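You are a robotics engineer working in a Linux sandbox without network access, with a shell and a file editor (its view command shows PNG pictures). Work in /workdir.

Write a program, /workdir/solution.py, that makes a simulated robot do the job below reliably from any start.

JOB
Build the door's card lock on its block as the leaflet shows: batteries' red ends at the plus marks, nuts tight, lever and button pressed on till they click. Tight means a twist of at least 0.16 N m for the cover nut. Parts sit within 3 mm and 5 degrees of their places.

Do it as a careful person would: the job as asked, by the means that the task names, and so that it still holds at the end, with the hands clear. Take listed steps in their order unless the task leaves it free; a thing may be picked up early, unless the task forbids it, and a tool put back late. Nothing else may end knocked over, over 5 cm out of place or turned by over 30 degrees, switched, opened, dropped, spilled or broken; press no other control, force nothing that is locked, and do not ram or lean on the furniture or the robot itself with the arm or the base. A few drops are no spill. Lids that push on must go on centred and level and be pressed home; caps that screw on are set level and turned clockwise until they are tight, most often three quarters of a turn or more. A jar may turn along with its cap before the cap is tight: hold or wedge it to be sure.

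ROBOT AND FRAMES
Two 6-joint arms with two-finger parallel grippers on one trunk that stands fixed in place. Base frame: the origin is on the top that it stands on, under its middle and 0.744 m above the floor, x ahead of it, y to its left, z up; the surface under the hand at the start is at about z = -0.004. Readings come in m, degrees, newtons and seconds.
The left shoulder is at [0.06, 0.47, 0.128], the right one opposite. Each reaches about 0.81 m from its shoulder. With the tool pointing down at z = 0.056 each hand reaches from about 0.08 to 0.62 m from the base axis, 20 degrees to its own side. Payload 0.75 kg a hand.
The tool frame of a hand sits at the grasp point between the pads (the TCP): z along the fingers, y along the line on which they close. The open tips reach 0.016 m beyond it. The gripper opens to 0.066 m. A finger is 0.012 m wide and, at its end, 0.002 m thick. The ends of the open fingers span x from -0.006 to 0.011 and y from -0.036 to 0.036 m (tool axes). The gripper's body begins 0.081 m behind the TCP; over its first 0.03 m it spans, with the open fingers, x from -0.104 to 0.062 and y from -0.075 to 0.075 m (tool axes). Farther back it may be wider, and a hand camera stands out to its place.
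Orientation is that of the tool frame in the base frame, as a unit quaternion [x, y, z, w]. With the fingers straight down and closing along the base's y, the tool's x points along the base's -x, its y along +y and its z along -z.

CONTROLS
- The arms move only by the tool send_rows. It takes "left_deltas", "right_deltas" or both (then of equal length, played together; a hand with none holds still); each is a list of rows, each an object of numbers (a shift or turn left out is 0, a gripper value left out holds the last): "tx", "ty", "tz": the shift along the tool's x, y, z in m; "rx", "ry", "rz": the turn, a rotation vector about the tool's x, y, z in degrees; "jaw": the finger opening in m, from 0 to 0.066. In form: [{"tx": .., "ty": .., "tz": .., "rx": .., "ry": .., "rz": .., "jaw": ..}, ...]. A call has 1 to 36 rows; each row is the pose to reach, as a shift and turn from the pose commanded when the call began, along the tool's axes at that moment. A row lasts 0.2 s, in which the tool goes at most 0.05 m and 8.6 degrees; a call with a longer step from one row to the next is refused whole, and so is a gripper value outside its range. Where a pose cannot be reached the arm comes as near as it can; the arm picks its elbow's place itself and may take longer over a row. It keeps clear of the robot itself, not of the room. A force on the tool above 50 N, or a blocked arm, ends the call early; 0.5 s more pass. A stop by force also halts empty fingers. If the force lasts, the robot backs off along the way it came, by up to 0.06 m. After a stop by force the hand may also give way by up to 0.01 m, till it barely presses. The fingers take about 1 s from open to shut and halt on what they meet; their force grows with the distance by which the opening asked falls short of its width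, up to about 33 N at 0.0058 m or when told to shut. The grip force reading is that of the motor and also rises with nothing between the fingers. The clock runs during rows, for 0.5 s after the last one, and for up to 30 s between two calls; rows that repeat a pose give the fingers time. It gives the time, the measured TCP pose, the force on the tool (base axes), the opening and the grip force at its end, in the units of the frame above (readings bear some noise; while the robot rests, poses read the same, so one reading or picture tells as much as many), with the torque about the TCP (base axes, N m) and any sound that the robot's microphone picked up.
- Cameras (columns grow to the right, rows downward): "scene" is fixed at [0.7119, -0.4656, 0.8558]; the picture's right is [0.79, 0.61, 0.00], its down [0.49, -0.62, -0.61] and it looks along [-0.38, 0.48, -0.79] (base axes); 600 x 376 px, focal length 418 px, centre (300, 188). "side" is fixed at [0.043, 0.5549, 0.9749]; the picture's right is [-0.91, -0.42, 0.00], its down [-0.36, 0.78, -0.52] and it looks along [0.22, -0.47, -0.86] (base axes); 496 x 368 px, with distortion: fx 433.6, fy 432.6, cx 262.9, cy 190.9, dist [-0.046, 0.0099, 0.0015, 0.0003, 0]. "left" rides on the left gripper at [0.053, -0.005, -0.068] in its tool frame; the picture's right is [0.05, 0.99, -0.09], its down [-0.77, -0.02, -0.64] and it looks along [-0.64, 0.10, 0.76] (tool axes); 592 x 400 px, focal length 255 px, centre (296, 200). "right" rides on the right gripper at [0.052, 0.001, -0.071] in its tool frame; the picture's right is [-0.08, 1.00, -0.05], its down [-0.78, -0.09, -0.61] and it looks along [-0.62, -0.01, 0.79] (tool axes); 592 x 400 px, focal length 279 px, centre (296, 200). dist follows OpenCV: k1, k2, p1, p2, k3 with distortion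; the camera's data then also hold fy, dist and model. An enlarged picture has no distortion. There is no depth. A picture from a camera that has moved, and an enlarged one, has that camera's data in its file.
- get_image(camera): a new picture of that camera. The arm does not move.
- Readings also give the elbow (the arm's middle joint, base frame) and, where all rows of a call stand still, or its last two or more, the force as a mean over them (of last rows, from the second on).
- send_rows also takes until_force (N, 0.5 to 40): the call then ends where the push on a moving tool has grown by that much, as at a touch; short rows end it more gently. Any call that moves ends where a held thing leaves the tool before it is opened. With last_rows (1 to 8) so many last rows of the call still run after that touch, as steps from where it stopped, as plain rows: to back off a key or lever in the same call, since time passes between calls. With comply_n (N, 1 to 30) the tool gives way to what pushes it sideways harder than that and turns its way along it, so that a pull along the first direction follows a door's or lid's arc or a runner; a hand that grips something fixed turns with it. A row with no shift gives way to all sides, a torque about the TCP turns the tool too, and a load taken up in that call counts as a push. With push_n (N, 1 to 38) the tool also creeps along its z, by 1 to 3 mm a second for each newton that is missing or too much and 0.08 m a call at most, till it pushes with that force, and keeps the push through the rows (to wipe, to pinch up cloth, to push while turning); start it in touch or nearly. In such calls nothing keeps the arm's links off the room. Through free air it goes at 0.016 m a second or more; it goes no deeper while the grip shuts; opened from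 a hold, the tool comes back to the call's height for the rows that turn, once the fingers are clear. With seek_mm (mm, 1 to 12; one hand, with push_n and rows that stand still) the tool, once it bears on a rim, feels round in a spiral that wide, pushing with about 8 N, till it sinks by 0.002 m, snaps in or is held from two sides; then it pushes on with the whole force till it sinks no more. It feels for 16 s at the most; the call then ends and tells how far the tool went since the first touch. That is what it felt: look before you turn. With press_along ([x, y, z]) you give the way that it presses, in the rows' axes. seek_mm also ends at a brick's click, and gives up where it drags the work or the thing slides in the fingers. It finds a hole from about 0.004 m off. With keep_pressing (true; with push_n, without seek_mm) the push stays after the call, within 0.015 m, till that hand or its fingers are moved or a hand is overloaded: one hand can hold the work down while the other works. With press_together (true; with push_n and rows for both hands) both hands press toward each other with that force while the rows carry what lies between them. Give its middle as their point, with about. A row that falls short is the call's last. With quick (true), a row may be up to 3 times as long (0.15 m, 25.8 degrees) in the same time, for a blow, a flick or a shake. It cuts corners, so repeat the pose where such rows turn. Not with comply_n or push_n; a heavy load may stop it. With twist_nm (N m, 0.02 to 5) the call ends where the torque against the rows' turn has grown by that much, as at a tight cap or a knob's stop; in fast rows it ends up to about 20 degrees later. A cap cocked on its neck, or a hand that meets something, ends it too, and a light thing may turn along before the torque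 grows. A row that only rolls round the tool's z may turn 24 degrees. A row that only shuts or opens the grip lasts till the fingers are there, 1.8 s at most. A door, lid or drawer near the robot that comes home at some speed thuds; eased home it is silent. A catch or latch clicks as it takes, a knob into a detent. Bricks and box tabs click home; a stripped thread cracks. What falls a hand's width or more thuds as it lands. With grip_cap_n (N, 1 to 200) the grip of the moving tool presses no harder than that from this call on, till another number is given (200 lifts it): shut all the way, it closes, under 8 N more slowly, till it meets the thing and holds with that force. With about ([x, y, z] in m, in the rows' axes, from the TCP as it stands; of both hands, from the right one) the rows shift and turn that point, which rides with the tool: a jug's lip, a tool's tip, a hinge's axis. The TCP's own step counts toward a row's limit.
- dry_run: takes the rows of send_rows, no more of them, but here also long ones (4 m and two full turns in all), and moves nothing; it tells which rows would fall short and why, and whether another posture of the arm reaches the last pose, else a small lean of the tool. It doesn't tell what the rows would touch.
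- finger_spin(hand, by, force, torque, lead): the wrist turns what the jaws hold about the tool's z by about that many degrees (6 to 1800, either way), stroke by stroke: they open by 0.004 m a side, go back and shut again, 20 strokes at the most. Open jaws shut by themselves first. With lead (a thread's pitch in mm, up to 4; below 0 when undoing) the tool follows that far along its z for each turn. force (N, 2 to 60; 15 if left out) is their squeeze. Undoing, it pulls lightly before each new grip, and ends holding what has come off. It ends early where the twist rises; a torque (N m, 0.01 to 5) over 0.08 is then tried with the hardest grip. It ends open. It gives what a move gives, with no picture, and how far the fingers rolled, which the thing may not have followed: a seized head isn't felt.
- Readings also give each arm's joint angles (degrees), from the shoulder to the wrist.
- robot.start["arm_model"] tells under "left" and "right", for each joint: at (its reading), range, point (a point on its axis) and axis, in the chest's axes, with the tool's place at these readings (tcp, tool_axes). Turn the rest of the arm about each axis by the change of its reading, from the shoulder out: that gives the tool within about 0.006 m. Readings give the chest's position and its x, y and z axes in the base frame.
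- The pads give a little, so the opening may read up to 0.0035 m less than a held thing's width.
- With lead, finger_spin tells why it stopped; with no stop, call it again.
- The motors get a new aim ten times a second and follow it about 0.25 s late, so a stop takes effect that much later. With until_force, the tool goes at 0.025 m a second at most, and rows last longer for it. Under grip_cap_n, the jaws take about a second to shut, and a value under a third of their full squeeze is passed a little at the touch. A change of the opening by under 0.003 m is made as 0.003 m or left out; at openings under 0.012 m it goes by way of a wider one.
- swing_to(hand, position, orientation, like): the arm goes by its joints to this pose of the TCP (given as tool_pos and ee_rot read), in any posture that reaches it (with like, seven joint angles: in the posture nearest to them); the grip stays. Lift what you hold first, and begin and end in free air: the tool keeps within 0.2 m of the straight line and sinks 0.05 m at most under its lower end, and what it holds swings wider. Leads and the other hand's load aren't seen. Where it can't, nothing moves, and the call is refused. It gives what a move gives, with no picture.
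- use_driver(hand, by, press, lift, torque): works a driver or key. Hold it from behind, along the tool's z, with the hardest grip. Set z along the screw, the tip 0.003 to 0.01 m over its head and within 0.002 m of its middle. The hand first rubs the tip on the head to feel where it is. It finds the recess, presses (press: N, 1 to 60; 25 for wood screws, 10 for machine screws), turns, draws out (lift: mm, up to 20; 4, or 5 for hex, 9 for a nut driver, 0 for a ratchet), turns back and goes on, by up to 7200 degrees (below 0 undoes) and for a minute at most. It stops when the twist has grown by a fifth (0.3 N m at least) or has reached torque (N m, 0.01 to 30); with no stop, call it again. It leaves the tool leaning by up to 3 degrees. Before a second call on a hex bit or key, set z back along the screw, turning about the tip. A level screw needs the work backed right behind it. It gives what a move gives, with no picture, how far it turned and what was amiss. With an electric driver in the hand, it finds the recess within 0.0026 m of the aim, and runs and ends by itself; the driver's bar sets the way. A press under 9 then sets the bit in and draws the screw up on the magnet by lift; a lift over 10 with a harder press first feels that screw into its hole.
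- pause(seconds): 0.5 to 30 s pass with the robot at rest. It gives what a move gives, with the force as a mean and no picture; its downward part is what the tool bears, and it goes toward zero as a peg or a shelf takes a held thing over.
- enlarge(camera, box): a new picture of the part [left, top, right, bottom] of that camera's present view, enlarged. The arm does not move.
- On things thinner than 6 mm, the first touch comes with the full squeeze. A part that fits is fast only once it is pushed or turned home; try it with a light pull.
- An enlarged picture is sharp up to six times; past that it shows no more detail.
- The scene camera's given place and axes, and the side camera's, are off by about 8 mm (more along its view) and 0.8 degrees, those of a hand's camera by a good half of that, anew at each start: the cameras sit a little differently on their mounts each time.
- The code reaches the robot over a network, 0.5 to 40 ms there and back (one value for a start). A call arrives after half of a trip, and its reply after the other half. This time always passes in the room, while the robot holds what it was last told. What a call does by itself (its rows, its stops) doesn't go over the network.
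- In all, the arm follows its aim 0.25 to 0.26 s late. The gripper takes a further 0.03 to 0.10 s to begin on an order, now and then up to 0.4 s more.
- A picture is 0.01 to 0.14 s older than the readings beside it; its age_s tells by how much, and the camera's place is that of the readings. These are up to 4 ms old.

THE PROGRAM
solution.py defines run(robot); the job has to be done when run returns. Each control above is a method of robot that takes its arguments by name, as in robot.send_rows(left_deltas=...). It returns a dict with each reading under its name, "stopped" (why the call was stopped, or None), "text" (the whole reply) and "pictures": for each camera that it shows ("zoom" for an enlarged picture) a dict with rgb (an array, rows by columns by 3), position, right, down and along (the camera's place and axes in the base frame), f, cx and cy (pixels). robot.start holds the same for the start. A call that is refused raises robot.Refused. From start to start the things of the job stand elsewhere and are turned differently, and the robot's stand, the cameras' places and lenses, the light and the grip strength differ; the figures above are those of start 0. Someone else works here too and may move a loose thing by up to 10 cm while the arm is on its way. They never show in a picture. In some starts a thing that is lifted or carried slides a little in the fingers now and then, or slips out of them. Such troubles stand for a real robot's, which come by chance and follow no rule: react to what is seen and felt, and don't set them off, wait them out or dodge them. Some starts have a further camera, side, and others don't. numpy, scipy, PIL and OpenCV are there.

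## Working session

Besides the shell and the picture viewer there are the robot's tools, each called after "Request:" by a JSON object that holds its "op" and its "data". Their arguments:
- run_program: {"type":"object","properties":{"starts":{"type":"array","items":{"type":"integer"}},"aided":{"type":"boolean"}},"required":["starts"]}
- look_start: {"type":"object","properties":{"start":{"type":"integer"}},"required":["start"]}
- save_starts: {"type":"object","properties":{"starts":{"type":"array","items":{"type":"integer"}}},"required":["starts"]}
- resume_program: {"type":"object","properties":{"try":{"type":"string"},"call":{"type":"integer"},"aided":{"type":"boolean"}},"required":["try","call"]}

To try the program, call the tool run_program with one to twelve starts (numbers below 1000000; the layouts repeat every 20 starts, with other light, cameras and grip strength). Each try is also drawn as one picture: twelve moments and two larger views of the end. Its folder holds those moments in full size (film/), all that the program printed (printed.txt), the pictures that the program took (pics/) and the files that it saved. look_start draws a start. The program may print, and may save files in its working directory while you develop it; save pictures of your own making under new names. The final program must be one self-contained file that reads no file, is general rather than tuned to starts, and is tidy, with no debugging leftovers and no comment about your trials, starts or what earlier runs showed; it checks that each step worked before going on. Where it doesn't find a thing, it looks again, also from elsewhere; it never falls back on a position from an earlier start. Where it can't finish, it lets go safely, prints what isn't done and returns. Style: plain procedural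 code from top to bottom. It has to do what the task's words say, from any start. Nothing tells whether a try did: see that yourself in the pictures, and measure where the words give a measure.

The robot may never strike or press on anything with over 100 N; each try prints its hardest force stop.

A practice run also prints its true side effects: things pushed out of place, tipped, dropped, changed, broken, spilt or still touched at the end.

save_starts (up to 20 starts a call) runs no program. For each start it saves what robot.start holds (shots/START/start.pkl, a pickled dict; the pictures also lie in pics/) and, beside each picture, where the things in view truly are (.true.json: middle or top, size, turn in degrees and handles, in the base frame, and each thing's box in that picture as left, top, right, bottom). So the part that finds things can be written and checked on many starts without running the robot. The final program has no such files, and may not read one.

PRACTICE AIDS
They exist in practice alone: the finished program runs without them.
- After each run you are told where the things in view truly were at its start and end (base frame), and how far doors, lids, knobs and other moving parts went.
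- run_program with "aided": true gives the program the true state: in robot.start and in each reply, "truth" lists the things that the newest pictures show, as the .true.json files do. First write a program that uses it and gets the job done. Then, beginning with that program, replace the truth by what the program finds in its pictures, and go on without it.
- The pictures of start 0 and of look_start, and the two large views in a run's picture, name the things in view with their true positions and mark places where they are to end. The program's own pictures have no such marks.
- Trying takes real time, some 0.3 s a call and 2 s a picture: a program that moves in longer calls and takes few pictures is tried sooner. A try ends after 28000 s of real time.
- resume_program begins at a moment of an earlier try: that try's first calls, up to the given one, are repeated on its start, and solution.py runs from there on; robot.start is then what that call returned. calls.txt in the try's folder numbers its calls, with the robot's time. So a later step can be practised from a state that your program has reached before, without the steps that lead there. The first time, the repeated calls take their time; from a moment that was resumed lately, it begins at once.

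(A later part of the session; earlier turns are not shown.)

```bash
cd /workdir && cat src/h_find.py src/j_start.py
```

```text
# ---------------------------------------------------------------- finding the loose parts

SURVEY = ((0.14, 0.25, -10, 0), (0.25, 0.25, 3, 0), (0.37, 0.25, 12, 0), (0.51, 0.25, 25, 0),
          (0.32, 0.42, 12, -50), (0.2, 0.1, 22, -75), (0.42, 0.08, 30, -50), (0.5, 0.45, 20, 0))


def survey_pose(arm, spot, slant, yaw):
    """The tool's pose that has a spot in the middle of the camera's free half, looking along a heading at a slant from straight down."""
    facing = turn(EZ, yaw) @ turn(EY, -slant - 19) @ frame(np.column_stack([EY, EX, -EZ]), (0, 0, 0))
    return shift(spot) @ facing @ shift(0, 0.107, -0.312) @ inverse(arm['mount'])


def squared(kind, pose):
    """The same pose, with a round part's free turn chosen so that its y axis lies level."""
    if kind == 'battery':
        side = unit(np.cross(EZ, pose[:3, 0]))
        upright = np.column_stack([pose[:3, 0], side, np.cross(pose[:3, 0], side)])
        return frame(upright, middle_of(kind, pose)) @ shift(-np.array(PARTS[kind]['middle']) * MM)
    if PARTS[kind]['period'] == 0 and abs(pose[2, 2]) < 0.98:
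        return pose @ turn(EZ, wrap(heading(pose[2, :2]), 180))
    return pose


def nearest_turn(kind, pose, like):
    """Of the poses that look the same as this one, that which is nearest to another."""
    period, apart = PARTS[kind]['period'], heading((inverse(pose) @ like)[:2, 0])
    return pose @ turn(EZ, period * round(apart / period) if period else apart)


def postures(work, kind, spot):
    """The poses in which a part can rest with its middle over a spot."""
    part, turns = PARTS[kind], []
    for rest, period in [(np.eye(4), part['period'])] + [(turn(EX, by), 360) for by in part.get('tips', ())]:
        turns += [turn(EZ, yaw) @ rest for yaw in np.arange(0, period or 1, np.clip(0.25 / part['body']['radius'], 3, 15))]
    inside = on_board(work, spot + np.array([0 * EX, EX, EY]) * MM)
    if -part['body']['radius'] - 10 * MM < inside[0] < 12 * MM:
        edge = np.cross(np.r_[inside[1:] - inside[0], 0], EZ)
        turns += [turn(edge, by) @ rest for by in part.get('overhangs', ()) for rest in turns if rest[2, 2] > 0.999]
    return [rested(work, kind, shift(spot) @ rest @ shift(-np.array(part['middle']) * MM)) for rest in turns]


def screens_for(work, arm, spot, skip):
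    """What may hide a spot from the hand's camera, with poses in the camera's frame."""
    camera = camera_at(arm)
    sight = np.linspace(spot, camera[:3, 3], 12)
    near = [(body, pose) for body, pose in obstacles(work, skip)
            if body is not BOARD and body is not TABLE and outside(carry(inverse(pose), sight), body).min() < 0.07]
    return [finger_screen(arm)] + [(body, inverse(camera) @ pose, 0.0) for body, pose in near]


def settled(work, kind, pose):
    """The pose in which a part comes to rest from about this one, or None if it would fall far over."""
    points, middle = carry(pose, PARTS[kind]['body']['points']), middle_of(kind, pose)
    ground = np.full(len(points), work['board'][2, 3] + TABLE_TOP * MM)
    for body, place in ((BOARD, work['board']), (BLOCK, work['block']), (FIXTURES, work['board']))[:2 if kind == 'spindle' else 3]:
        for planes in body['planes']:
            top = place[2, 3] + planes[planes[:, 2].argmax(), 3]
            over = outside(carry(inverse(place), points), {'planes': planes[None, planes[:, 2] == 0]}) < 0
            ground = np.where(over & (points[:, 2] > top - 6 * MM), np.maximum(ground, top), ground)
    levers = np.c_[np.ones(len(points)), points[:, :2] - middle[:2]]
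    lowest = linprog([1, 0, 0], -levers / MM, (points[:, 2] - ground) / MM, bounds=[(-0.01, 0.01), (-0.2, 0.2), (-0.2, 0.2)])
    if not lowest.success or np.abs(lowest.x[1:]).max() > 0.199:
        return None
    rise, slope_x, slope_y = lowest.x
    return shift(middle + rise * EZ) @ lean(EZ, np.array([-slope_x, -slope_y, 1])) @ shift(-middle) @ pose


def hue_at(picture, pixels):
    """The names of the hues at some pixels; 'glare' where the picture is burnt out."""
    hues, tones = (sample(picture[key], pixels[None])[0] for key in ('hues', 'tones'))
    nearest = np.linalg.norm(hues[:, None] - np.array(list(HUES.values())), axis=2).argmin(1)
    return np.where(tones.min(1) > 0.6 * picture['tones'][::8, ::8].max(), 'glare', np.array(list(HUES))[nearest])


def paint_share(picture, kind, seen):
    """How well a part at this pose (camera frame) has its colours, from 0 to 1."""
    names = [(hue_at(picture, project(picture, carry(seen, points))), hue) for hue, points in PAINT[kind]]
    return np.mean([min(1.5 * np.mean(found == hue) + 0.9 * np.mean(found == 'glare'), 1) for found, hue in names])


def socket_share(picture, kind, seen):
    """How well the end that faces the camera bears out which way round a part with a blind hole is, from 0 to 1."""
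    facing = seen[:3, 2] @ unit(seen[:3, 3])
    if 'socket' not in PARTS[kind] or abs(facing) < 0.25:
        return 1.0
    size, height = PARTS[kind]['socket']
    circle = ring(0, 0, size, 0 if facing > 0 else height)[:, :3]
    inner, outer = sample(picture['tones'], project(picture, carry(seen, [circle * (by, by, 1) for by in (0.55, 1.6)]))).sum(2)
    hole = np.clip((np.mean(inner < 0.6 * outer) - 0.6) / 0.25, 0, 1)
    return hole if facing > 0 else 1 - hole


def likeness(picture, kind, seen, screens):
    """A score up to 1 for how well a picture shows a part's edges, colours and ends at this pose (camera frame)."""
    looks = min(paint_share(picture, kind, seen), socket_share(picture, kind, seen))
    return support(picture, PARTS[kind]['body'], seen, screens) * (0.4 + 0.6 * looks)


def fit_loose(picture, kind, pose, camera, screens, reach, tilt):
    """Fits a part that rests at about this pose (base frame), give or take a tilt.  Gives its pose and a score up to 1."""
    body, seen = PARTS[kind]['body'], inverse(camera) @ pose
    seen = fit([picture], body, seen, screens, reach, stiffness(10, 1.5, 15, tilt, camera[2, :3], seen[:3, :3] @ body['middle']))[0]
    return squared(kind, camera @ seen), likeness(picture, kind, seen, screens)


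def other_way_round(work, picture, kind, fits, camera, screens):
    """Fresh fits, end for end, for those that have a part's blind hole at the wrong end."""
    wrong = [pose for pose, _ in fits if socket_share(picture, kind, inverse(camera) @ pose) < 0.9]
    flipped = [pose @ shift(0, 0, PARTS[kind]['socket'][1] * MM) @ turn(EY, 180) for pose in wrong]
    return [fit_loose(picture, kind, rested(work, kind, pose), camera, screens, 2.5 * MM, 3) for pose in flipped]


def look_for(work, picture, camera, kind, spot, radius, screens):
    """The best fit of a part within a radius of a spot, rather upright than tipped: its pose and score."""
    poses, eye = postures(work, kind, spot), inverse(camera)
    ground = eye @ shift(middle_of(kind, poses[0]))
    cell = max(0.8 * MM, PARTS[kind]['body']['radius'] / 60, ground[2, 3] / picture['f'], radius / 40)
    by_tilt, fits = {}, []
    for match, pose in search(picture, PARTS[kind]['body'], [eye @ pose for pose in poses], ground, radius, cell, screens, None):
        by_tilt.setdefault(round(angle(pose[:3, 2], eye[:3, 2])), []).append((match, pose))
    for tries in by_tilt.values():
        for _, pose in sorted(tries[:10], key=lambda t: -t[0] * (0.4 + 0.6 * paint_share(picture, kind, t[1])))[:3]:
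            fits.append(fit_loose(picture, kind, rested(work, kind, camera @ pose), camera, screens, max(3 * MM, 2 * cell), 5))
    fits += other_way_round(work, picture, kind, fits, camera, screens)
    return max(fits, key=lambda f: f[1] * (1 if f[0][2, 2] > 0.7 else 0.88), default=(None, 0))


def at_height(eye, points, height):
    """Where the sight lines to some points pass a height."""
    return eye + (points - eye) * (height - eye[2]) / (points[..., 2:] - eye[2])


def behind(eye, points, body, pose, margin):
    return hidden(carry(inverse(pose), points), carry(inverse(pose), eye), body, margin)


def new_view(work, arm, picture):
    """A picture with those of its edges that nothing known accounts for, as points on the board's plane with their grain."""
    camera, field = camera_at(arm), grain(picture['tones'], np.ones((1, 1)))
    rows, columns = 2 * np.array(np.nonzero(np.linalg.norm(field[::2, ::2], axis=2) > 0.4))
    sights = np.c_[(np.c_[columns, rows] - picture['centre']) / picture['f'], np.ones(len(rows))]
    eye, fingers = camera[:3, 3], (finger_screen(arm)[0], tool_at(arm))
    points = at_height(eye, carry(camera, sights), work['board'][2, 3] + BOARD_TOP * MM)
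    stray = (np.abs(points[:, :2] - (0.36, 0)) < (0.33, 0.6)).all(1)
    stray &= (on_board(work, points) > 7 * MM) | ~behind(eye, points, BOARD, work['board'], 4 * MM)
    cramped = (np.abs(rows / len(field) - 0.5) > 0.42) | (np.abs(sights[:, 0]) > 0.85) | behind(eye, points, *fingers, 7 * MM)
    view = {'picture': picture, 'arm': dict(arm), 'eye': eye, 'points': points, 'stray': stray, 'sightings': [], 'tried': {},
            'grain': field[rows, columns] @ (1, 1j), 'worth': np.where(cramped, 0.25, 1)}
    for body, pose in [fingers] + obstacles(work)[2:]:
        account_for(view, body, pose, (12 if body is ROBOT_FEET else 2 if body is fingers[0] else 5) * MM)
    return view


def account_for(view, body, pose, margin):
    stray = view['stray']
    stray[stray] = ~behind(view['eye'], view['points'][stray], body, pose, margin)


def busiest(view, tried):
    """The untried point round which stray edges crowd the most in more than one direction, and how much they do."""
    points, grains, worth = (view[key][view['stray']] for key in ('points', 'grain', 'worth'))
    if len(points) < 8:
        return 0, None
    near = cKDTree(points[::4]).sparse_distance_matrix(cKDTree(points), 14 * MM, output_type='coo_matrix').astype(bool).tocsr()
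    crowd = (near @ np.abs(grains) - np.abs(near @ grains)) * worth[::4]
    for point in tried:
        crowd *= np.linalg.norm(points[::4] - point, axis=1) > 22 * MM
    return crowd.max(), points[::4][crowd.argmax()]


def identify(work, view, point, kinds):
    """Which of these kinds of part is seen towards a point on the board's plane: its score, kind and pose."""
    picture, camera, best = view['picture'], camera_at(view['arm']), (0, None, None)
    points, grains = view['points'][view['stray']], view['grain'][view['stray']]
    near = np.linalg.norm(points - point, axis=1) < 24 * MM
    hues = hue_at(picture, project(picture, carry(inverse(camera), point + dots(range(-30, 31, 3), range(-30, 31, 3), 0))))
    screens = screens_for(work, view['arm'], point, ())
    for kind in kinds:
        body, hue = PARTS[kind]['body'], PAINT[kind][0][0]
        if (hues == hue).sum() >= 2 or hue == 'plain':
            spot = at_height(view['eye'], point, point[2] + PARTS[kind]['middle'][2] * MM)
            pose, score = look_for(work, picture, camera, kind, spot, body['radius'], screens)
            if score > 0.1 and np.linalg.norm((middle_of(kind, pose) - spot)[:2]) > 5 * MM:
                again = look_for(work, picture, camera, kind, middle_of(kind, pose), 10 * MM, screens)
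                pose, score = max((pose, score), again, key=lambda f: f[1])
            if score > best[0]:
                own = behind(view['eye'], points, body, pose, 4 * MM)
                crowd = np.abs(grains[own]).sum() - abs(grains[own].sum())
                best = max(best, (score * min(own[near].mean() / 0.8, 1) * min(crowd / 30, 1), kind, pose), key=lambda b: b[0])
    return best


def missing(work):
    return [item for item in work['items'] if item['pose'] is None]


def book(work, views, sighting, strictness=1.0):
    """Takes a sighting for a missing part, if it is good enough and its place is not taken.  Says whether it did."""
    score, kind, pose = sighting
    item = next((item for item in missing(work) if item['kind'] == kind), None)
    solid = [(body, place) for body, place in obstacles(work)[2:] if body is not FIXTURES or kind != 'spindle']
    if item is None or score < strictness * SURE[kind] or clearance(body_of(item), pose, solid, 0) < -4 * MM:
        return False
    item['pose'] = pose
    for view in views:
        account_for(view, body_of(item), pose, 7 * MM)
    return True


def look_by_stand(work, view):
    """The best fit of the spindle in its stand or beside it: its pose and score."""
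    spots = carry(work['board'], dots((0, -21, 21), (0, -21, 21), 0) + np.r_[SPINDLE_STAND, 0] * MM)
    camera, screens = camera_at(view['arm']), screens_for(work, view['arm'], spots[0], ())
    fits = [look_for(work, view['picture'], camera, 'spindle', spot, (12 if beside else 4) * MM, screens) for beside, spot in enumerate(spots)]
    return max(fits, key=lambda f: f[1])


def study_views(work, views, strictness):
    """Books the missing parts that these views show.  The small plain ones, which a bit of another part may mimic, come last."""
    if any(item['kind'] == 'spindle' for item in missing(work)):
        pose, score = max((look_by_stand(work, view) for view in views if not view['tried']), key=lambda f: f[1], default=(None, 0))
        book(work, views, (score, 'spindle', pose))
    for small in (False, True):
        while kinds := sorted({item['kind'] for item in missing(work) if (item['kind'] in ('spindle', 'nut', 'button')) == small}):
            (crowd, point), view = max(((busiest(view, view['tried'].setdefault(small, [])), view) for view in views), key=lambda pair: pair[0][0])
            if crowd < 10:
                break
            view['tried'][small].append(point)
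            view['sightings'].append(identify(work, view, point, kinds))
            book(work, views, view['sightings'][-1])
        for sighting in sorted((sighting for view in views for sighting in view['sightings']), key=lambda sighting: -sighting[0]):
            book(work, views, sighting, strictness)


def reachable_view(arm, spot):
    """A survey pose for a spot that this arm reaches, or None."""
    poses = (survey_pose(arm, spot, slant, yaw * arm['side']) for yaw in (0, -45, -90, 45) for slant in (5, 15, -8, 28))
    return next((pose for pose in poses if joint_room(joints_for(arm, pose)) > 5), None)


def find_parts(work, last_seen=None):
    """Looks over the table till no part is missing, beginning where one was last seen."""
    stops = [(arm, np.array([x, y * arm['side'], 0]), slant, yaw * arm['side'])
             for some in (SURVEY[:4], SURVEY[4:]) for arm in work['arms'].values() for x, y, slant, yaw in some]
    if last_seen is not None:
        stops.sort(key=lambda stop: np.linalg.norm(stop[1] - last_seen) + (stop[1][1] * last_seen[1] < 0))
    stops = [(arm, survey_pose(arm, *rest)) for arm, *rest in stops]
    if last_seen is not None:
        stops.insert(0, (stops[0][0], reachable_view(stops[0][0], last_seen * (1, 1, 0))))
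    views = []
    for count, (arm, pose) in enumerate(stops, 1):
        if pose is None or joint_room(joints_for(arm, pose)) < 0:
            continue
        take_turn(work, arm)
        arm['jaw'] = OPEN
        travel(work, arm, pose)
        views.append(new_view(work, arm, panorama(arm)))
        if last_seen is not None or count >= 8:
            study_views(work, views, 0.7 if count > 2 else 0.85)
        if not missing(work):
            return
    for item in missing(work):
        look_among_others(work, item)
    study_views(work, views, 0.5)


def look_among_others(work, item):
    """Looks closely at each loose part of a like size, since a missing one may have been taken for it, and books what is truly there."""
    for other in work['items']:
        if other['pose'] is None or other['step'] or other['kind'] == item['kind'] or not 0.7 < body_of(other)['radius'] / body_of(item)['radius'] < 1.4:
            continue
        arm, spot = work['arms']['left' if other['pose'][1, 3] > 0 else 'right'], middle_of(other['kind'], other['pose'])
        with contextlib.suppress(Trouble):
            look_from_elsewhere(work, arm, spot)
            score, pose = measure(work, arm, other), other['pose']
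            other['pose'], item['pose'] = None, postures(work, item['kind'], spot)[0]
            if measure(work, arm, item) > score:
                return lose(other, pose)
            other['pose'], item['pose'] = pose, None


def look_from_elsewhere(work, arm, spot):
    """Moves the hand to where it sees a spot from near by, and from another side than now."""
    things, eye, options = obstacles(work), camera_at(arm)[:3, 3], []
    for pose in (view_pose(arm, spot, yaw, tilt, 0, 0.18) for yaw in range(0, 360, 30) for tilt in (-30, -15, 0)):
        if angle((pose @ arm['mount'])[:3, 3] - spot, eye - spot) > 15:
            effort = strain(arm, pose, 0) + np.abs(joints_for(arm, pose) - arm['q']).max() / 60
            options.append((effort, functools.partial(squeeze, arm, lifted(pose, -12 * MM), OPEN, things), pose))
    pose = cheapest(options)[1]
    if pose is None:
        raise Trouble('there is no place to look from')
    take_turn(work, arm)
    arm['jaw'] = OPEN
    travel(work, arm, pose)


def measure(work, arm, item, last_score=0):
    """Looks at a loose part from where the hand is and updates its pose.  Gives a score for the sighting, 0 if it is not there."""
    kind, camera = item['kind'], camera_at(arm)
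    spot = middle_of(kind, item['pose'])
    picture, screens = snap(arm, around(carry(item['pose'], body_of(item)['points']), 12 * MM)), screens_for(work, arm, spot, [item])
    fits = [fit_loose(picture, kind, item['pose'], camera, screens, 2.5 * MM, 3)]
    fits += other_way_round(work, picture, kind, fits, camera, screens)
    if fits[0][1] < 0.9 * last_score or not last_score:
        fits.append(look_for(work, picture, camera, kind, spot, 20 * MM, screens))
    pose, score = max(fits, key=lambda f: f[1] and f[1] * (0.8 if angle(f[0][:3, 2], item['pose'][:3, 2]) > 120 else 1))
    twins = [fit_loose(picture, kind, pose @ turn(EZ, by), camera, screens, 2.5 * MM, 3) for by in PARTS[kind].get('twins', ())]
    pose, score = max([(pose, score)] + [twin for twin in twins if twin[1] > score + 0.05 * last_score], key=lambda f: f[1])
    if score < 0.7 * SURE[kind]:
        return 0
    at_rest = settled(work, kind, pose)
    if at_rest is not None:
        at_rest, rest_score = fit_loose(picture, kind, at_rest, camera, screens, 2.5 * MM, 0.15)
        pose = at_rest if rest_score > 0.8 * score else pose
    item['pose'] = squared(kind, nearest_turn(kind, pose, item['pose']))
    return score

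# ---------------------------------------------------------------- getting to know the arms and the block

def study_block(work, arm):
    """Looks at the block from several sides, to find it and the errors in this arm's readings."""
    side, count = arm['side'], 0
    for x, yaw, tilt, roll, far in ((60, -10, -10, 0, 0.29), (60, -70, -20, 0, 0.26), (100, -120, -5, 10, 0.24), (80, -30, -30, -15, 0.24),
                                    (90, 30, 0, -15, 0.24), (70, -40, 0, -20, 0.21), (110, 150, 25, 0, 0.22), (110, -170, 20, 15, 0.22)):
        q = joints_for(arm, view_pose(arm, carry(work['block'], (-side * x * MM, 0, 0)), yaw * side, tilt, roll * side, far))
        if joint_room(q) < 0:
            continue
        follow(arm, sweep(arm, arm['q'], q))
        known = bool(work['views'])
        seen, share, _ = find_block(arm, snap(arm), work['block'], 0.04 if known else 0.13, range(-8, 9, 2) if known else range(-21, 22, 3))
        if share > 0.42:
            if not known:
                pose = camera_at(arm) @ seen
                work['block'] = shift(pose[:3, 3]) @ turn(EZ, heading(pose[:3, 0]))
            work['views'].append((arm, arm['q'], seen))
            calibrate_arms(work)
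            count += 1
    if count < 2:
        raise Trouble('the block was not found')


def get_ready(work):
    """Finds each hand camera's true place, the errors of the arms and the block."""
    for arm in work['arms'].values():
        follow(arm, sweep(arm, arm['q'], joints_for(arm, parking_pose(arm))))
        find_mount(arm)
    for arm in work['arms'].values():
        study_block(work, arm)
        work['board'] = work['block']
        park(work, arm)


# ---------------------------------------------------------------- the job

ATTEMPTS = 8


def clear_hands(work):
    for arm in work['arms'].values():
        for _ in range(3):
            with contextlib.suppress(Trouble):
                clear_hand(work, arm)
                break


def see_through(work, step):
    """Does a step, beginning it afresh after each trouble, and then rather with another hold."""
    for attempts_left in range(ATTEMPTS, 0, -1):
        work['holds'] = []
        try:
            return do_step(work, step)
        except Trouble as trouble:
            if attempts_left == 1:
                raise
            print(f'Once more: {trouble}.')
            work['failed holds'] += work['holds'][-1:]
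            clear_hands(work)


def run(robot):
    about = shift(0.4, 0.03, 0.052) @ turn(EZ, -90)
    work = {'arms': {name: new_arm(robot, name) for name in ('left', 'right')}, 'views': [], 'failed holds': [], 'block': about, 'board': about,
            'items': [{'kind': step['kind'], 'pose': None, 'step': None, 'last seen': None} for step in STEPS]}
    to_do = list(STEPS)
    try:
        get_ready(work)
        find_parts(work)
        while to_do:
            see_through(work, to_do[0])
            to_do.pop(0)
        print('The lock is built.')
    except Trouble as trouble:
        print(f"Stopped because {trouble}.  Not fitted: {', '.join(step['kind'] for step in to_do)}.")
        clear_hands(work)
    for arm in work['arms'].values():
        with contextlib.suppress(Trouble):
            park(work, arm)
```

```bash
cd /workdir && cat src/d_parts.py
```

```text
# ---------------------------------------------------------------- the lock's parts and the work board
# The block's frame has its origin on the middle of the steel plate, x towards the battery end and the label at -y.
# Each part's frame sits at its foot and is turned as the part is in the finished lock.

BOARD_TOP, TABLE_TOP, COVER_TOP = -46, -57, 29
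SPINDLE_STAND = (-240, 50)
NUT_PITCH = 0.8 * MM
TWIST_LEAST, TWIST_AIM = 0.16, 0.215  # N m: what counts as tight, and that with a margin
SPINDLE_X, BOLT_X, STUD_X, HOLDER_X, SLOT_PITCH, SPINDLE_DEPTH = -55, -102, 136, 87, 17.8, 20


def pin(x, y, size, height, tip, foot=0):
    return [disc(x, y, size, foot, height - 2, rims='' if foot else 'bottom'), round_hole(x, y, tip, height)]


BLOCK = shape(
    box(0, 0, 340, 110, BOARD_TOP, -2, 1.5, 'top sides'), box(0, 0, 292.1, 55.1, -2, 0, 0, 'top'),
    patch(SPINDLE_X, 0, 8.7, 8.7, 0), *pin(BOLT_X, 0, 5.9, 38, 3.6),
    *[p for x in (-STUD_X, STUD_X) for p in [disc(x, 0, 8.9, 0, 26), *pin(x, 0, 4.9, 39, 3, 26)]],
    *[p for x, y in ((-12, 14), (-12, -14), (24, 18), (24, -18), (53.5, 0), (120.5, 0)) for p in pin(x, y, 3.9, 9, 1.6)])
BOARD = shape(box(0, -60, 778, 328, TABLE_TOP, BOARD_TOP))
TABLE = shape(box(0, 0, 3000, 3000, TABLE_TOP - 40, TABLE_TOP))
FIXTURES = shape(
    box(*SPINDLE_STAND, 32, 32, BOARD_TOP, BOARD_TOP + 22), box(-316, -175, 12, 30, BOARD_TOP, BOARD_TOP + 22),
    *[box(x, y + side, 6, 3, BOARD_TOP, BOARD_TOP + 3) for x in (226, 264) for y in (-50, 0, 50) for side in (-7.5, 7.5)])
LEAFLET = shape(*[moved(piece, shift(0, 110 * MM, TABLE_TOP * MM) @ turn(EX, -30)) for piece in (box(0, 6, 426, 12, 0, 302), box(0, 60, 330, 120, 0, 302))])
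ROBOT_FEET = shape(disc(0, 0, 116, -20, 10), disc(0, 0, 106, 0, 52), box(0, 0, 76, 76, 0, 110), disc(-15, 0, 70, 110, 200), *[p for y in (470, -470) for p in (
    box(60, y, 218, 218, -20, 2), disc(60, y, 218, 0, 14), disc(60, y, 136, 0, 75), disc(60, y, 116, 75, 170))])


def holder_shape():
    pieces = [box(0, 0, 54.4, 54, 0, 3.7, 0, 'bottom')]
    for side in (1, -1):
        pieces += [box(side * 27.25, 0, 2.6, 54.1, 0, 15.4), box(0, side * 26.2, 52, 1.7, 0, 10.3, 0, 'top'),
                   box(0, side * 8.9, 52, 2.45, 0, 10.1, 0, 'top'), box(side * 33.2, 0, 9.2, 15.2, 0, 3.3, 0, 'top'),
                   round_hole(side * 33.5, 0, 6, 3.3)]
    for y, plus in ((SLOT_PITCH, 17.2), (0, -17.2), (-SLOT_PITCH, 17.2)):
        pieces += [patch(plus, y, 13.5, 11.2, 3.8), patch(-plus, y, 8.4, 2.2, 3.8)]
    return shape(*pieces)


def cover_shape():
    """The strokes printed on the reader fix the cover lengthwise when its holes are out of view."""
    strokes = ((6, -10.5, -7.5), (31.1, -14.5, -3.3), (43.1, -14.5, -3.3), (45.5, -12.5, -5.3), (53.9, -10.5, -7.5),
               *[(x, 7, 11) for x in (15.8, 26.5, 33.5, 44.2)])
    return shape(box(0, 0, 300.3, 63.1, 0, 30.8), box(30, 0, 84.8, 35.9, 28, 41.5, 3),
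                 *[round_hole(x, 0, size, 30.8) for x, size in ((-STUD_X, 6.4), (BOLT_X, 8.8), (SPINDLE_X, 13.3), (STUD_X, 6.4))],
                 *[mark(line((x, y0, 41.4), (x, y1, 41.4), EZ, EZ)) for x, y0, y1 in strokes])


def nut_shape():
    slopes = np.radians(np.arange(5, 35, 6))
    out = np.c_[np.sin(slopes), 0 * slopes, np.cos(slopes)]
    dome = mark(edge_rows(15.9 * out + 1.1 * EZ, np.cross(EY, out), out @ turn(EZ, 15)[:3, :3], out @ turn(EZ, -15)[:3, :3], 0.01))
    knurl = mark(line((10, 0.35, 1), (10, 0.35, 13), EX, EX)[::3])
    return shape(disc(0, 0, 19.8, 0, 14.2, rims='bottom'), toothed(20.1, 19.15, 24, 0.26, 0.8, 14.2), round_hole(0, 0, 17.85, 14.2),
                 round_hole(0, 0, 5.6, 0, -EZ), *[moved(piece, turn(EZ, by)) for by in range(0, 360, 30) for piece in (dome, knurl)])


def lever_shape():
    """The lever mirrors too much to be fitted by its tones, so it goes by hue; its short ends count twice."""
    handle = box(0, -44.4, 21.2, 110.3, 22, 36, 3)
    ends = mark(handle['edges'][np.abs(handle['edges'][:, 3]) > 0.9])
    return dict(shape(disc(0, 0, 42, 0, 3.4), disc(0, 0, 24, 8, 22, rims=''), handle, ends), by='hues')


def grip(width, low, height, yaws, x=0, y=0, fits=True, cant=0):
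    """A way to hold a part: the fingers close at these yaws, on a line that slopes by cant, bear on it at this height and reach down to low.

    fits says that the part can go into the lock in this grip; any other serves only to move it to a free spot."""
    return {'width': width * MM, 'low': low * MM, 'at': np.array([x, y, height]) * MM, 'yaws': yaws, 'fits': fits, 'cant': cant}


def dots(xs, ys, z):
    return np.array([(x, y, z) for x in xs for y in ys]) * MM


ALONG, ACROSS, ROUND = (0, 180), (90, 270), tuple(np.arange(0, 360, 15))

# period: the turn about z that leaves a part as it was, 0 for any.  twins: further turns that leave it looking nearly so.
# middle: its middle (mm).  tips, overhangs: the tilts at which it can also rest, on the flat and over the board's edge.
# socket: the size of a blind hole in its foot, and the height of the opposite face.  top: the spots and yaws at which it is pressed home.
PARTS = {
    'spindle': {
        'body': shape(box(0, 0, 7.7, 7.7, 0, 68, 0, 'sides bottom'), patch(0, 0, 7.3, 7.3, 68)),
        'period': 90, 'middle': (0, 0, 34), 'tips': (90,), 'grips': [grip(8, 50, 58, ALONG + ACROSS)]},
    'cassette': {
        'body': shape(disc(0, 0, 43.8, 0, 11.2, rims='bottom'), round_hole(0, 0, 42.5, 12), patch(0, 0, 8.7, 8.7, 12)),
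        'period': 90, 'twins': (22.5, 45, 67.5), 'middle': (0, 0, 6), 'overhangs': (16, 24, 32), 'weight': 0.8, 'grips': [grip(44, 2, 7, ROUND)]},
    'bush': {
        'body': shape(disc(0, 0, 24, 0, 13), round_hole(0, 0, 6.85, 13)),
        'period': 0, 'middle': (0, 0, 6.5), 'tips': (90,), 'overhangs': (30, 42), 'grips': [grip(24, 2.5, 8, ROUND)]},
    'wheel': {
        'body': shape(disc(0, 0, 31, 0, 12, rims=''), toothed(32.1, 28.15, 16, 0.26, 0.75, 12), patch(0, 0, 8.7, 8.7, 12)),
        'period': 90, 'twins': (22.5, 45, 67.5), 'middle': (0, 0, 6), 'overhangs': (23, 33),
        'grips': [grip(31, 2, 7, tuple(np.arange(11.25, 360, 22.5)))]},
    'motor': {
        'body': shape(box(0, 0, 21.8, 39.8, 0, 5.8), box(0, 0, 21.8, 18.8, 5.9, 21, 3.85), round_hole(0, 14.05, 5.65, 5.8),
                      round_hole(0, -14.05, 5.65, 5.8)),
        'period': 180, 'middle': (0, 0, 10.5), 'overhangs': (18, 30), 'grips': [grip(19, 11, 14.5, ALONG), grip(22, 8, 13.5, ACROSS)]},
    'circuit': {
        'body': shape(box(0, 0, 35.6, 47.7, 0, 4), box(-2, 0, 18, 22, 4, 17, 1), box(13.5, 0, 6.8, 17.8, 4, 10.9),
                      round_hole(0, 18, 5.9, 4), round_hole(0, -18, 5.9, 4),
                      *[patch(x, y, 4.1, 2.1, 4.9) for x in (-14, -8, 10) for y in (-20, -15, 15, 20)]),
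        'period': 360, 'twins': (180,), 'middle': (0, 0, 8.5), 'overhangs': (14, 23),
        'grips': [grip(22, 7, 12, ALONG, -2), grip(18, 11.5, 14.5, ACROSS, -2, fits=False)]},
    'holder': {
        'body': holder_shape(), 'period': 360, 'twins': (90, 180, 270), 'middle': (0, 0, 7.7), 'overhangs': (11, 18),
        'grips': [grip(54, 2, 6.5, ALONG), grip(57, 6, 11, ACROSS, fits=False)]},
    'battery': {
        'body': shape(*[moved(p, shift(0, 0, 7 * MM) @ turn(EY, 90)) for p in (disc(0, 0, 14, -25, 23.9), band(14, 12))]),
        'period': 360, 'twins': (180,), 'middle': (0, 0, 7), 'overhangs': (16,),
        'grips': [grip(14, 3.5, 7, ALONG), *[grip(50, 3, 7, ACROSS, fits=False, cant=cant) for cant in (0, 4, -4)],
                  *[grip(14, 2.5 + abs(cant) / 12, 7, ALONG, x, fits=False, cant=cant) for x in (-18, 18) for cant in (0, 7, -7, 14, -14)]],
        'top': (dots((0, -16, 16), (0,), 14), ALONG)},
    'cover': {
        'body': cover_shape(), 'period': 360, 'middle': (0, 0, 21), 'weight': 4.5, 'grips': [grip(36, 32.5, 36.5, ALONG, 4)]},
    'nut': {
        'body': nut_shape(), 'period': 0, 'twins': (5, 10), 'middle': (0, 0, 8.5), 'tips': (90, 126, 180), 'overhangs': (36,),
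        'socket': (5.6, 14.2), 'grips': [grip(20, 3, 8.5, ROUND)]},
    'lever': {
        'body': lever_shape(), 'period': 360, 'middle': (0, -39.5, 18), 'tips': (8, 16, 23), 'weight': 1.5, 'grips': [grip(22, 23, 29, ACROSS, 0, -16)],
        'release gap': 14 * MM, 'top': (dots((0,), (-2, 2), 36), ROUND)},
    'button': {
        'body': shape(disc(0, 0, 21.9, 0, 12, rims='bottom'), disc(0, 0, 25.9, 11.5, 23, 2.3), round_hole(0, 0, 22.5, 23),
                      round_hole(0, 0, 6.6, 0, -EZ)),
        'period': 0, 'middle': (0, 0, 11.5), 'tips': (80, 180), 'overhangs': (32,), 'socket': (6.6, 23),
        'grips': [grip(26, 10, 17, ROUND)], 'top': (dots((0,), (0,), 23), ROUND)},
}

# Shares of red, green and blue light, and points of each part that show them.
HUES = {'red': (0.6, 0.15, 0.25), 'brass': (0.52, 0.4, 0.08), 'blue': (0.15, 0.29, 0.56), 'plain': (0.35, 0.31, 0.34), 'green': (0.23, 0.51, 0.26)}
PAINT = {
    'spindle': [('plain', dots((-1, 1), (-1, 1), 68))],
    'cassette': [('plain', dots((-12, 12), (-12, 0, 12), 12))],
    'bush': [('red', dots((-6, 6), (-5, 0, 5), 9))],
    'wheel': [('plain', dots((-8, 8), (-7, 0, 7), 12))],
    'motor': [('brass', dots((-7, 7), (-17, 17), 5.8)), ('plain', dots((-5, 5), (-3, 3), 21))],
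    'circuit': [('plain', dots((-6, 2), (-6, 6), 17))],
    'holder': [('red', dots((13, 21), (-21, -14.5, 14.5, 21), 4)), ('plain', dots((-4, 4), (-18, 0, 18), 4))],
    'battery': [('blue', dots((-20, -12, -4, 4), (0,), 7)), ('red', dots((17, 20), (-2, 2), 10))],
    'cover': [('brass', dots((-120, -80, -35, 90, 115), (-18, 18), 31)), ('plain', dots((0, 20, 40, 60), (-10, 10), 42))],
    'nut': [('plain', dots((-4, 4), (-4, 0, 4), 11))],
    'lever': [('brass', dots((-6, 6), (-92, -70, -48, -26, 0), 30))],
    'button': [('brass', ring(0, 0, 20, 21)[::4, :3])],
}
# The score above which a sighting of each kind is trusted.  Half of it will do for want of a better one.
SURE = {'spindle': 0.42, 'cassette': 0.36, 'bush': 0.46, 'wheel': 0.44, 'motor': 0.44, 'circuit': 0.34, 'holder': 0.38, 'battery': 0.38,
        'cover': 0.45, 'nut': 0.3, 'lever': 0.34, 'button': 0.3}


def finger_pieces(opening, sections, edges=range(12)):
    """Both fingers in the tool's frame, from their sections: x from and to, y from and to beyond the pad, z."""
    pieces = []
    for side in (1, -1):
        rings = [(np.array([[x1, y0, z], [x0, y0, z], [x0, y1, z], [x1, y1, z]]) + (0, opening / 2 / MM, 0)) * (1, side, 1)
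                 for x0, x1, y0, y1, z in sections]
        pieces += [wedge(a, b, edges) for a, b in zip(rings, rings[1:])]
    return pieces


FINGER = ((-1.2, 8.65, 0, 1.5, 16), (-14.4, 15.7, 3.7, 17.6, -20), (-21, 19, 7, 33, -42), (-24, 25, 8, 27, -62))


@functools.lru_cache(maxsize=None)
def hand_bulk(millimetres):
    """The fingers at this opening with their pads, their rail, the gripper's body, its camera and the wrist."""
    sections = ((-2.5, 9, 0, 2, 16), (-15, 17, 0, 19, -20), (-24, 25, 0, 28, -42), (-30, 30, 0, 30, -56), (-24, 24, 0, 30, -78))
    return shape(*finger_pieces(millimetres * MM, sections), box(0, 0, 26, 155, -105, -77), box(-8, 0, 66, 52, -91, -81),
                 box(-42, 0, 148, 52, -146, -91), box(48, 0, 40, 30, -100, -64), disc(0, 0, 70, -250, -146))


def step(kind, x, y, z, entry, yaw=0, **more):
    """A step of the leaflet: where the part's foot ends up (mm), how far above that it meets its pin or hole, and how hard it is pressed."""
    return {'kind': kind, 'seat': shift(x * MM, y * MM, z * MM) @ turn(EZ, yaw), 'entry': entry * MM, 'hover': (entry + 20) * MM,
            'forces': (14, 22, 28), **more}


STEPS = [
    step('spindle', SPINDLE_X, 0, -SPINDLE_DEPTH, SPINDLE_DEPTH),
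    step('cassette', SPINDLE_X, 0, 0, 68 - SPINDLE_DEPTH, on='spindle'),
    step('bush', BOLT_X, 0, 0, 38),
    step('wheel', SPINDLE_X, 0, 12, 56 - SPINDLE_DEPTH, on='spindle'),
    step('motor', -12, 0, 0, 9),
    step('circuit', 24, 0, 0, 9),
    step('holder', HOLDER_X, 0, 0, 9),
    # A battery is let go with the fingertips above the slot's walls, where they cannot wedge and lift the holder, and is then pressed home.
    *[step('battery', HOLDER_X, side * SLOT_PITCH, 3, 13, 0 if side else 180, on='holder', lowest=14.2 * MM, bite=2 * MM,
           tilts=range(-32, 33, 8), forces=(2,)) for side in (1, 0, -1)],
    step('cover', 0, 0, -2, 24, hover=72 * MM, first_view=2, then=13 * MM, play=1.7 * MM),
    *[step('nut', side * STUD_X, 0, COVER_TOP, 10, tilts=(0,), bite=2.5 * MM, roll=140, forces=()) for side in (1, -1)],
    step('lever', SPINDLE_X, 0, COVER_TOP, 39 - SPINDLE_DEPTH, on='spindle', clicks=True, faint=True, droops=(4, 8), forces=(3, 10, 16)),
    step('button', BOLT_X, 0, COVER_TOP, 9, clicks=True, forces=(3, 10, 18, 26))]
```

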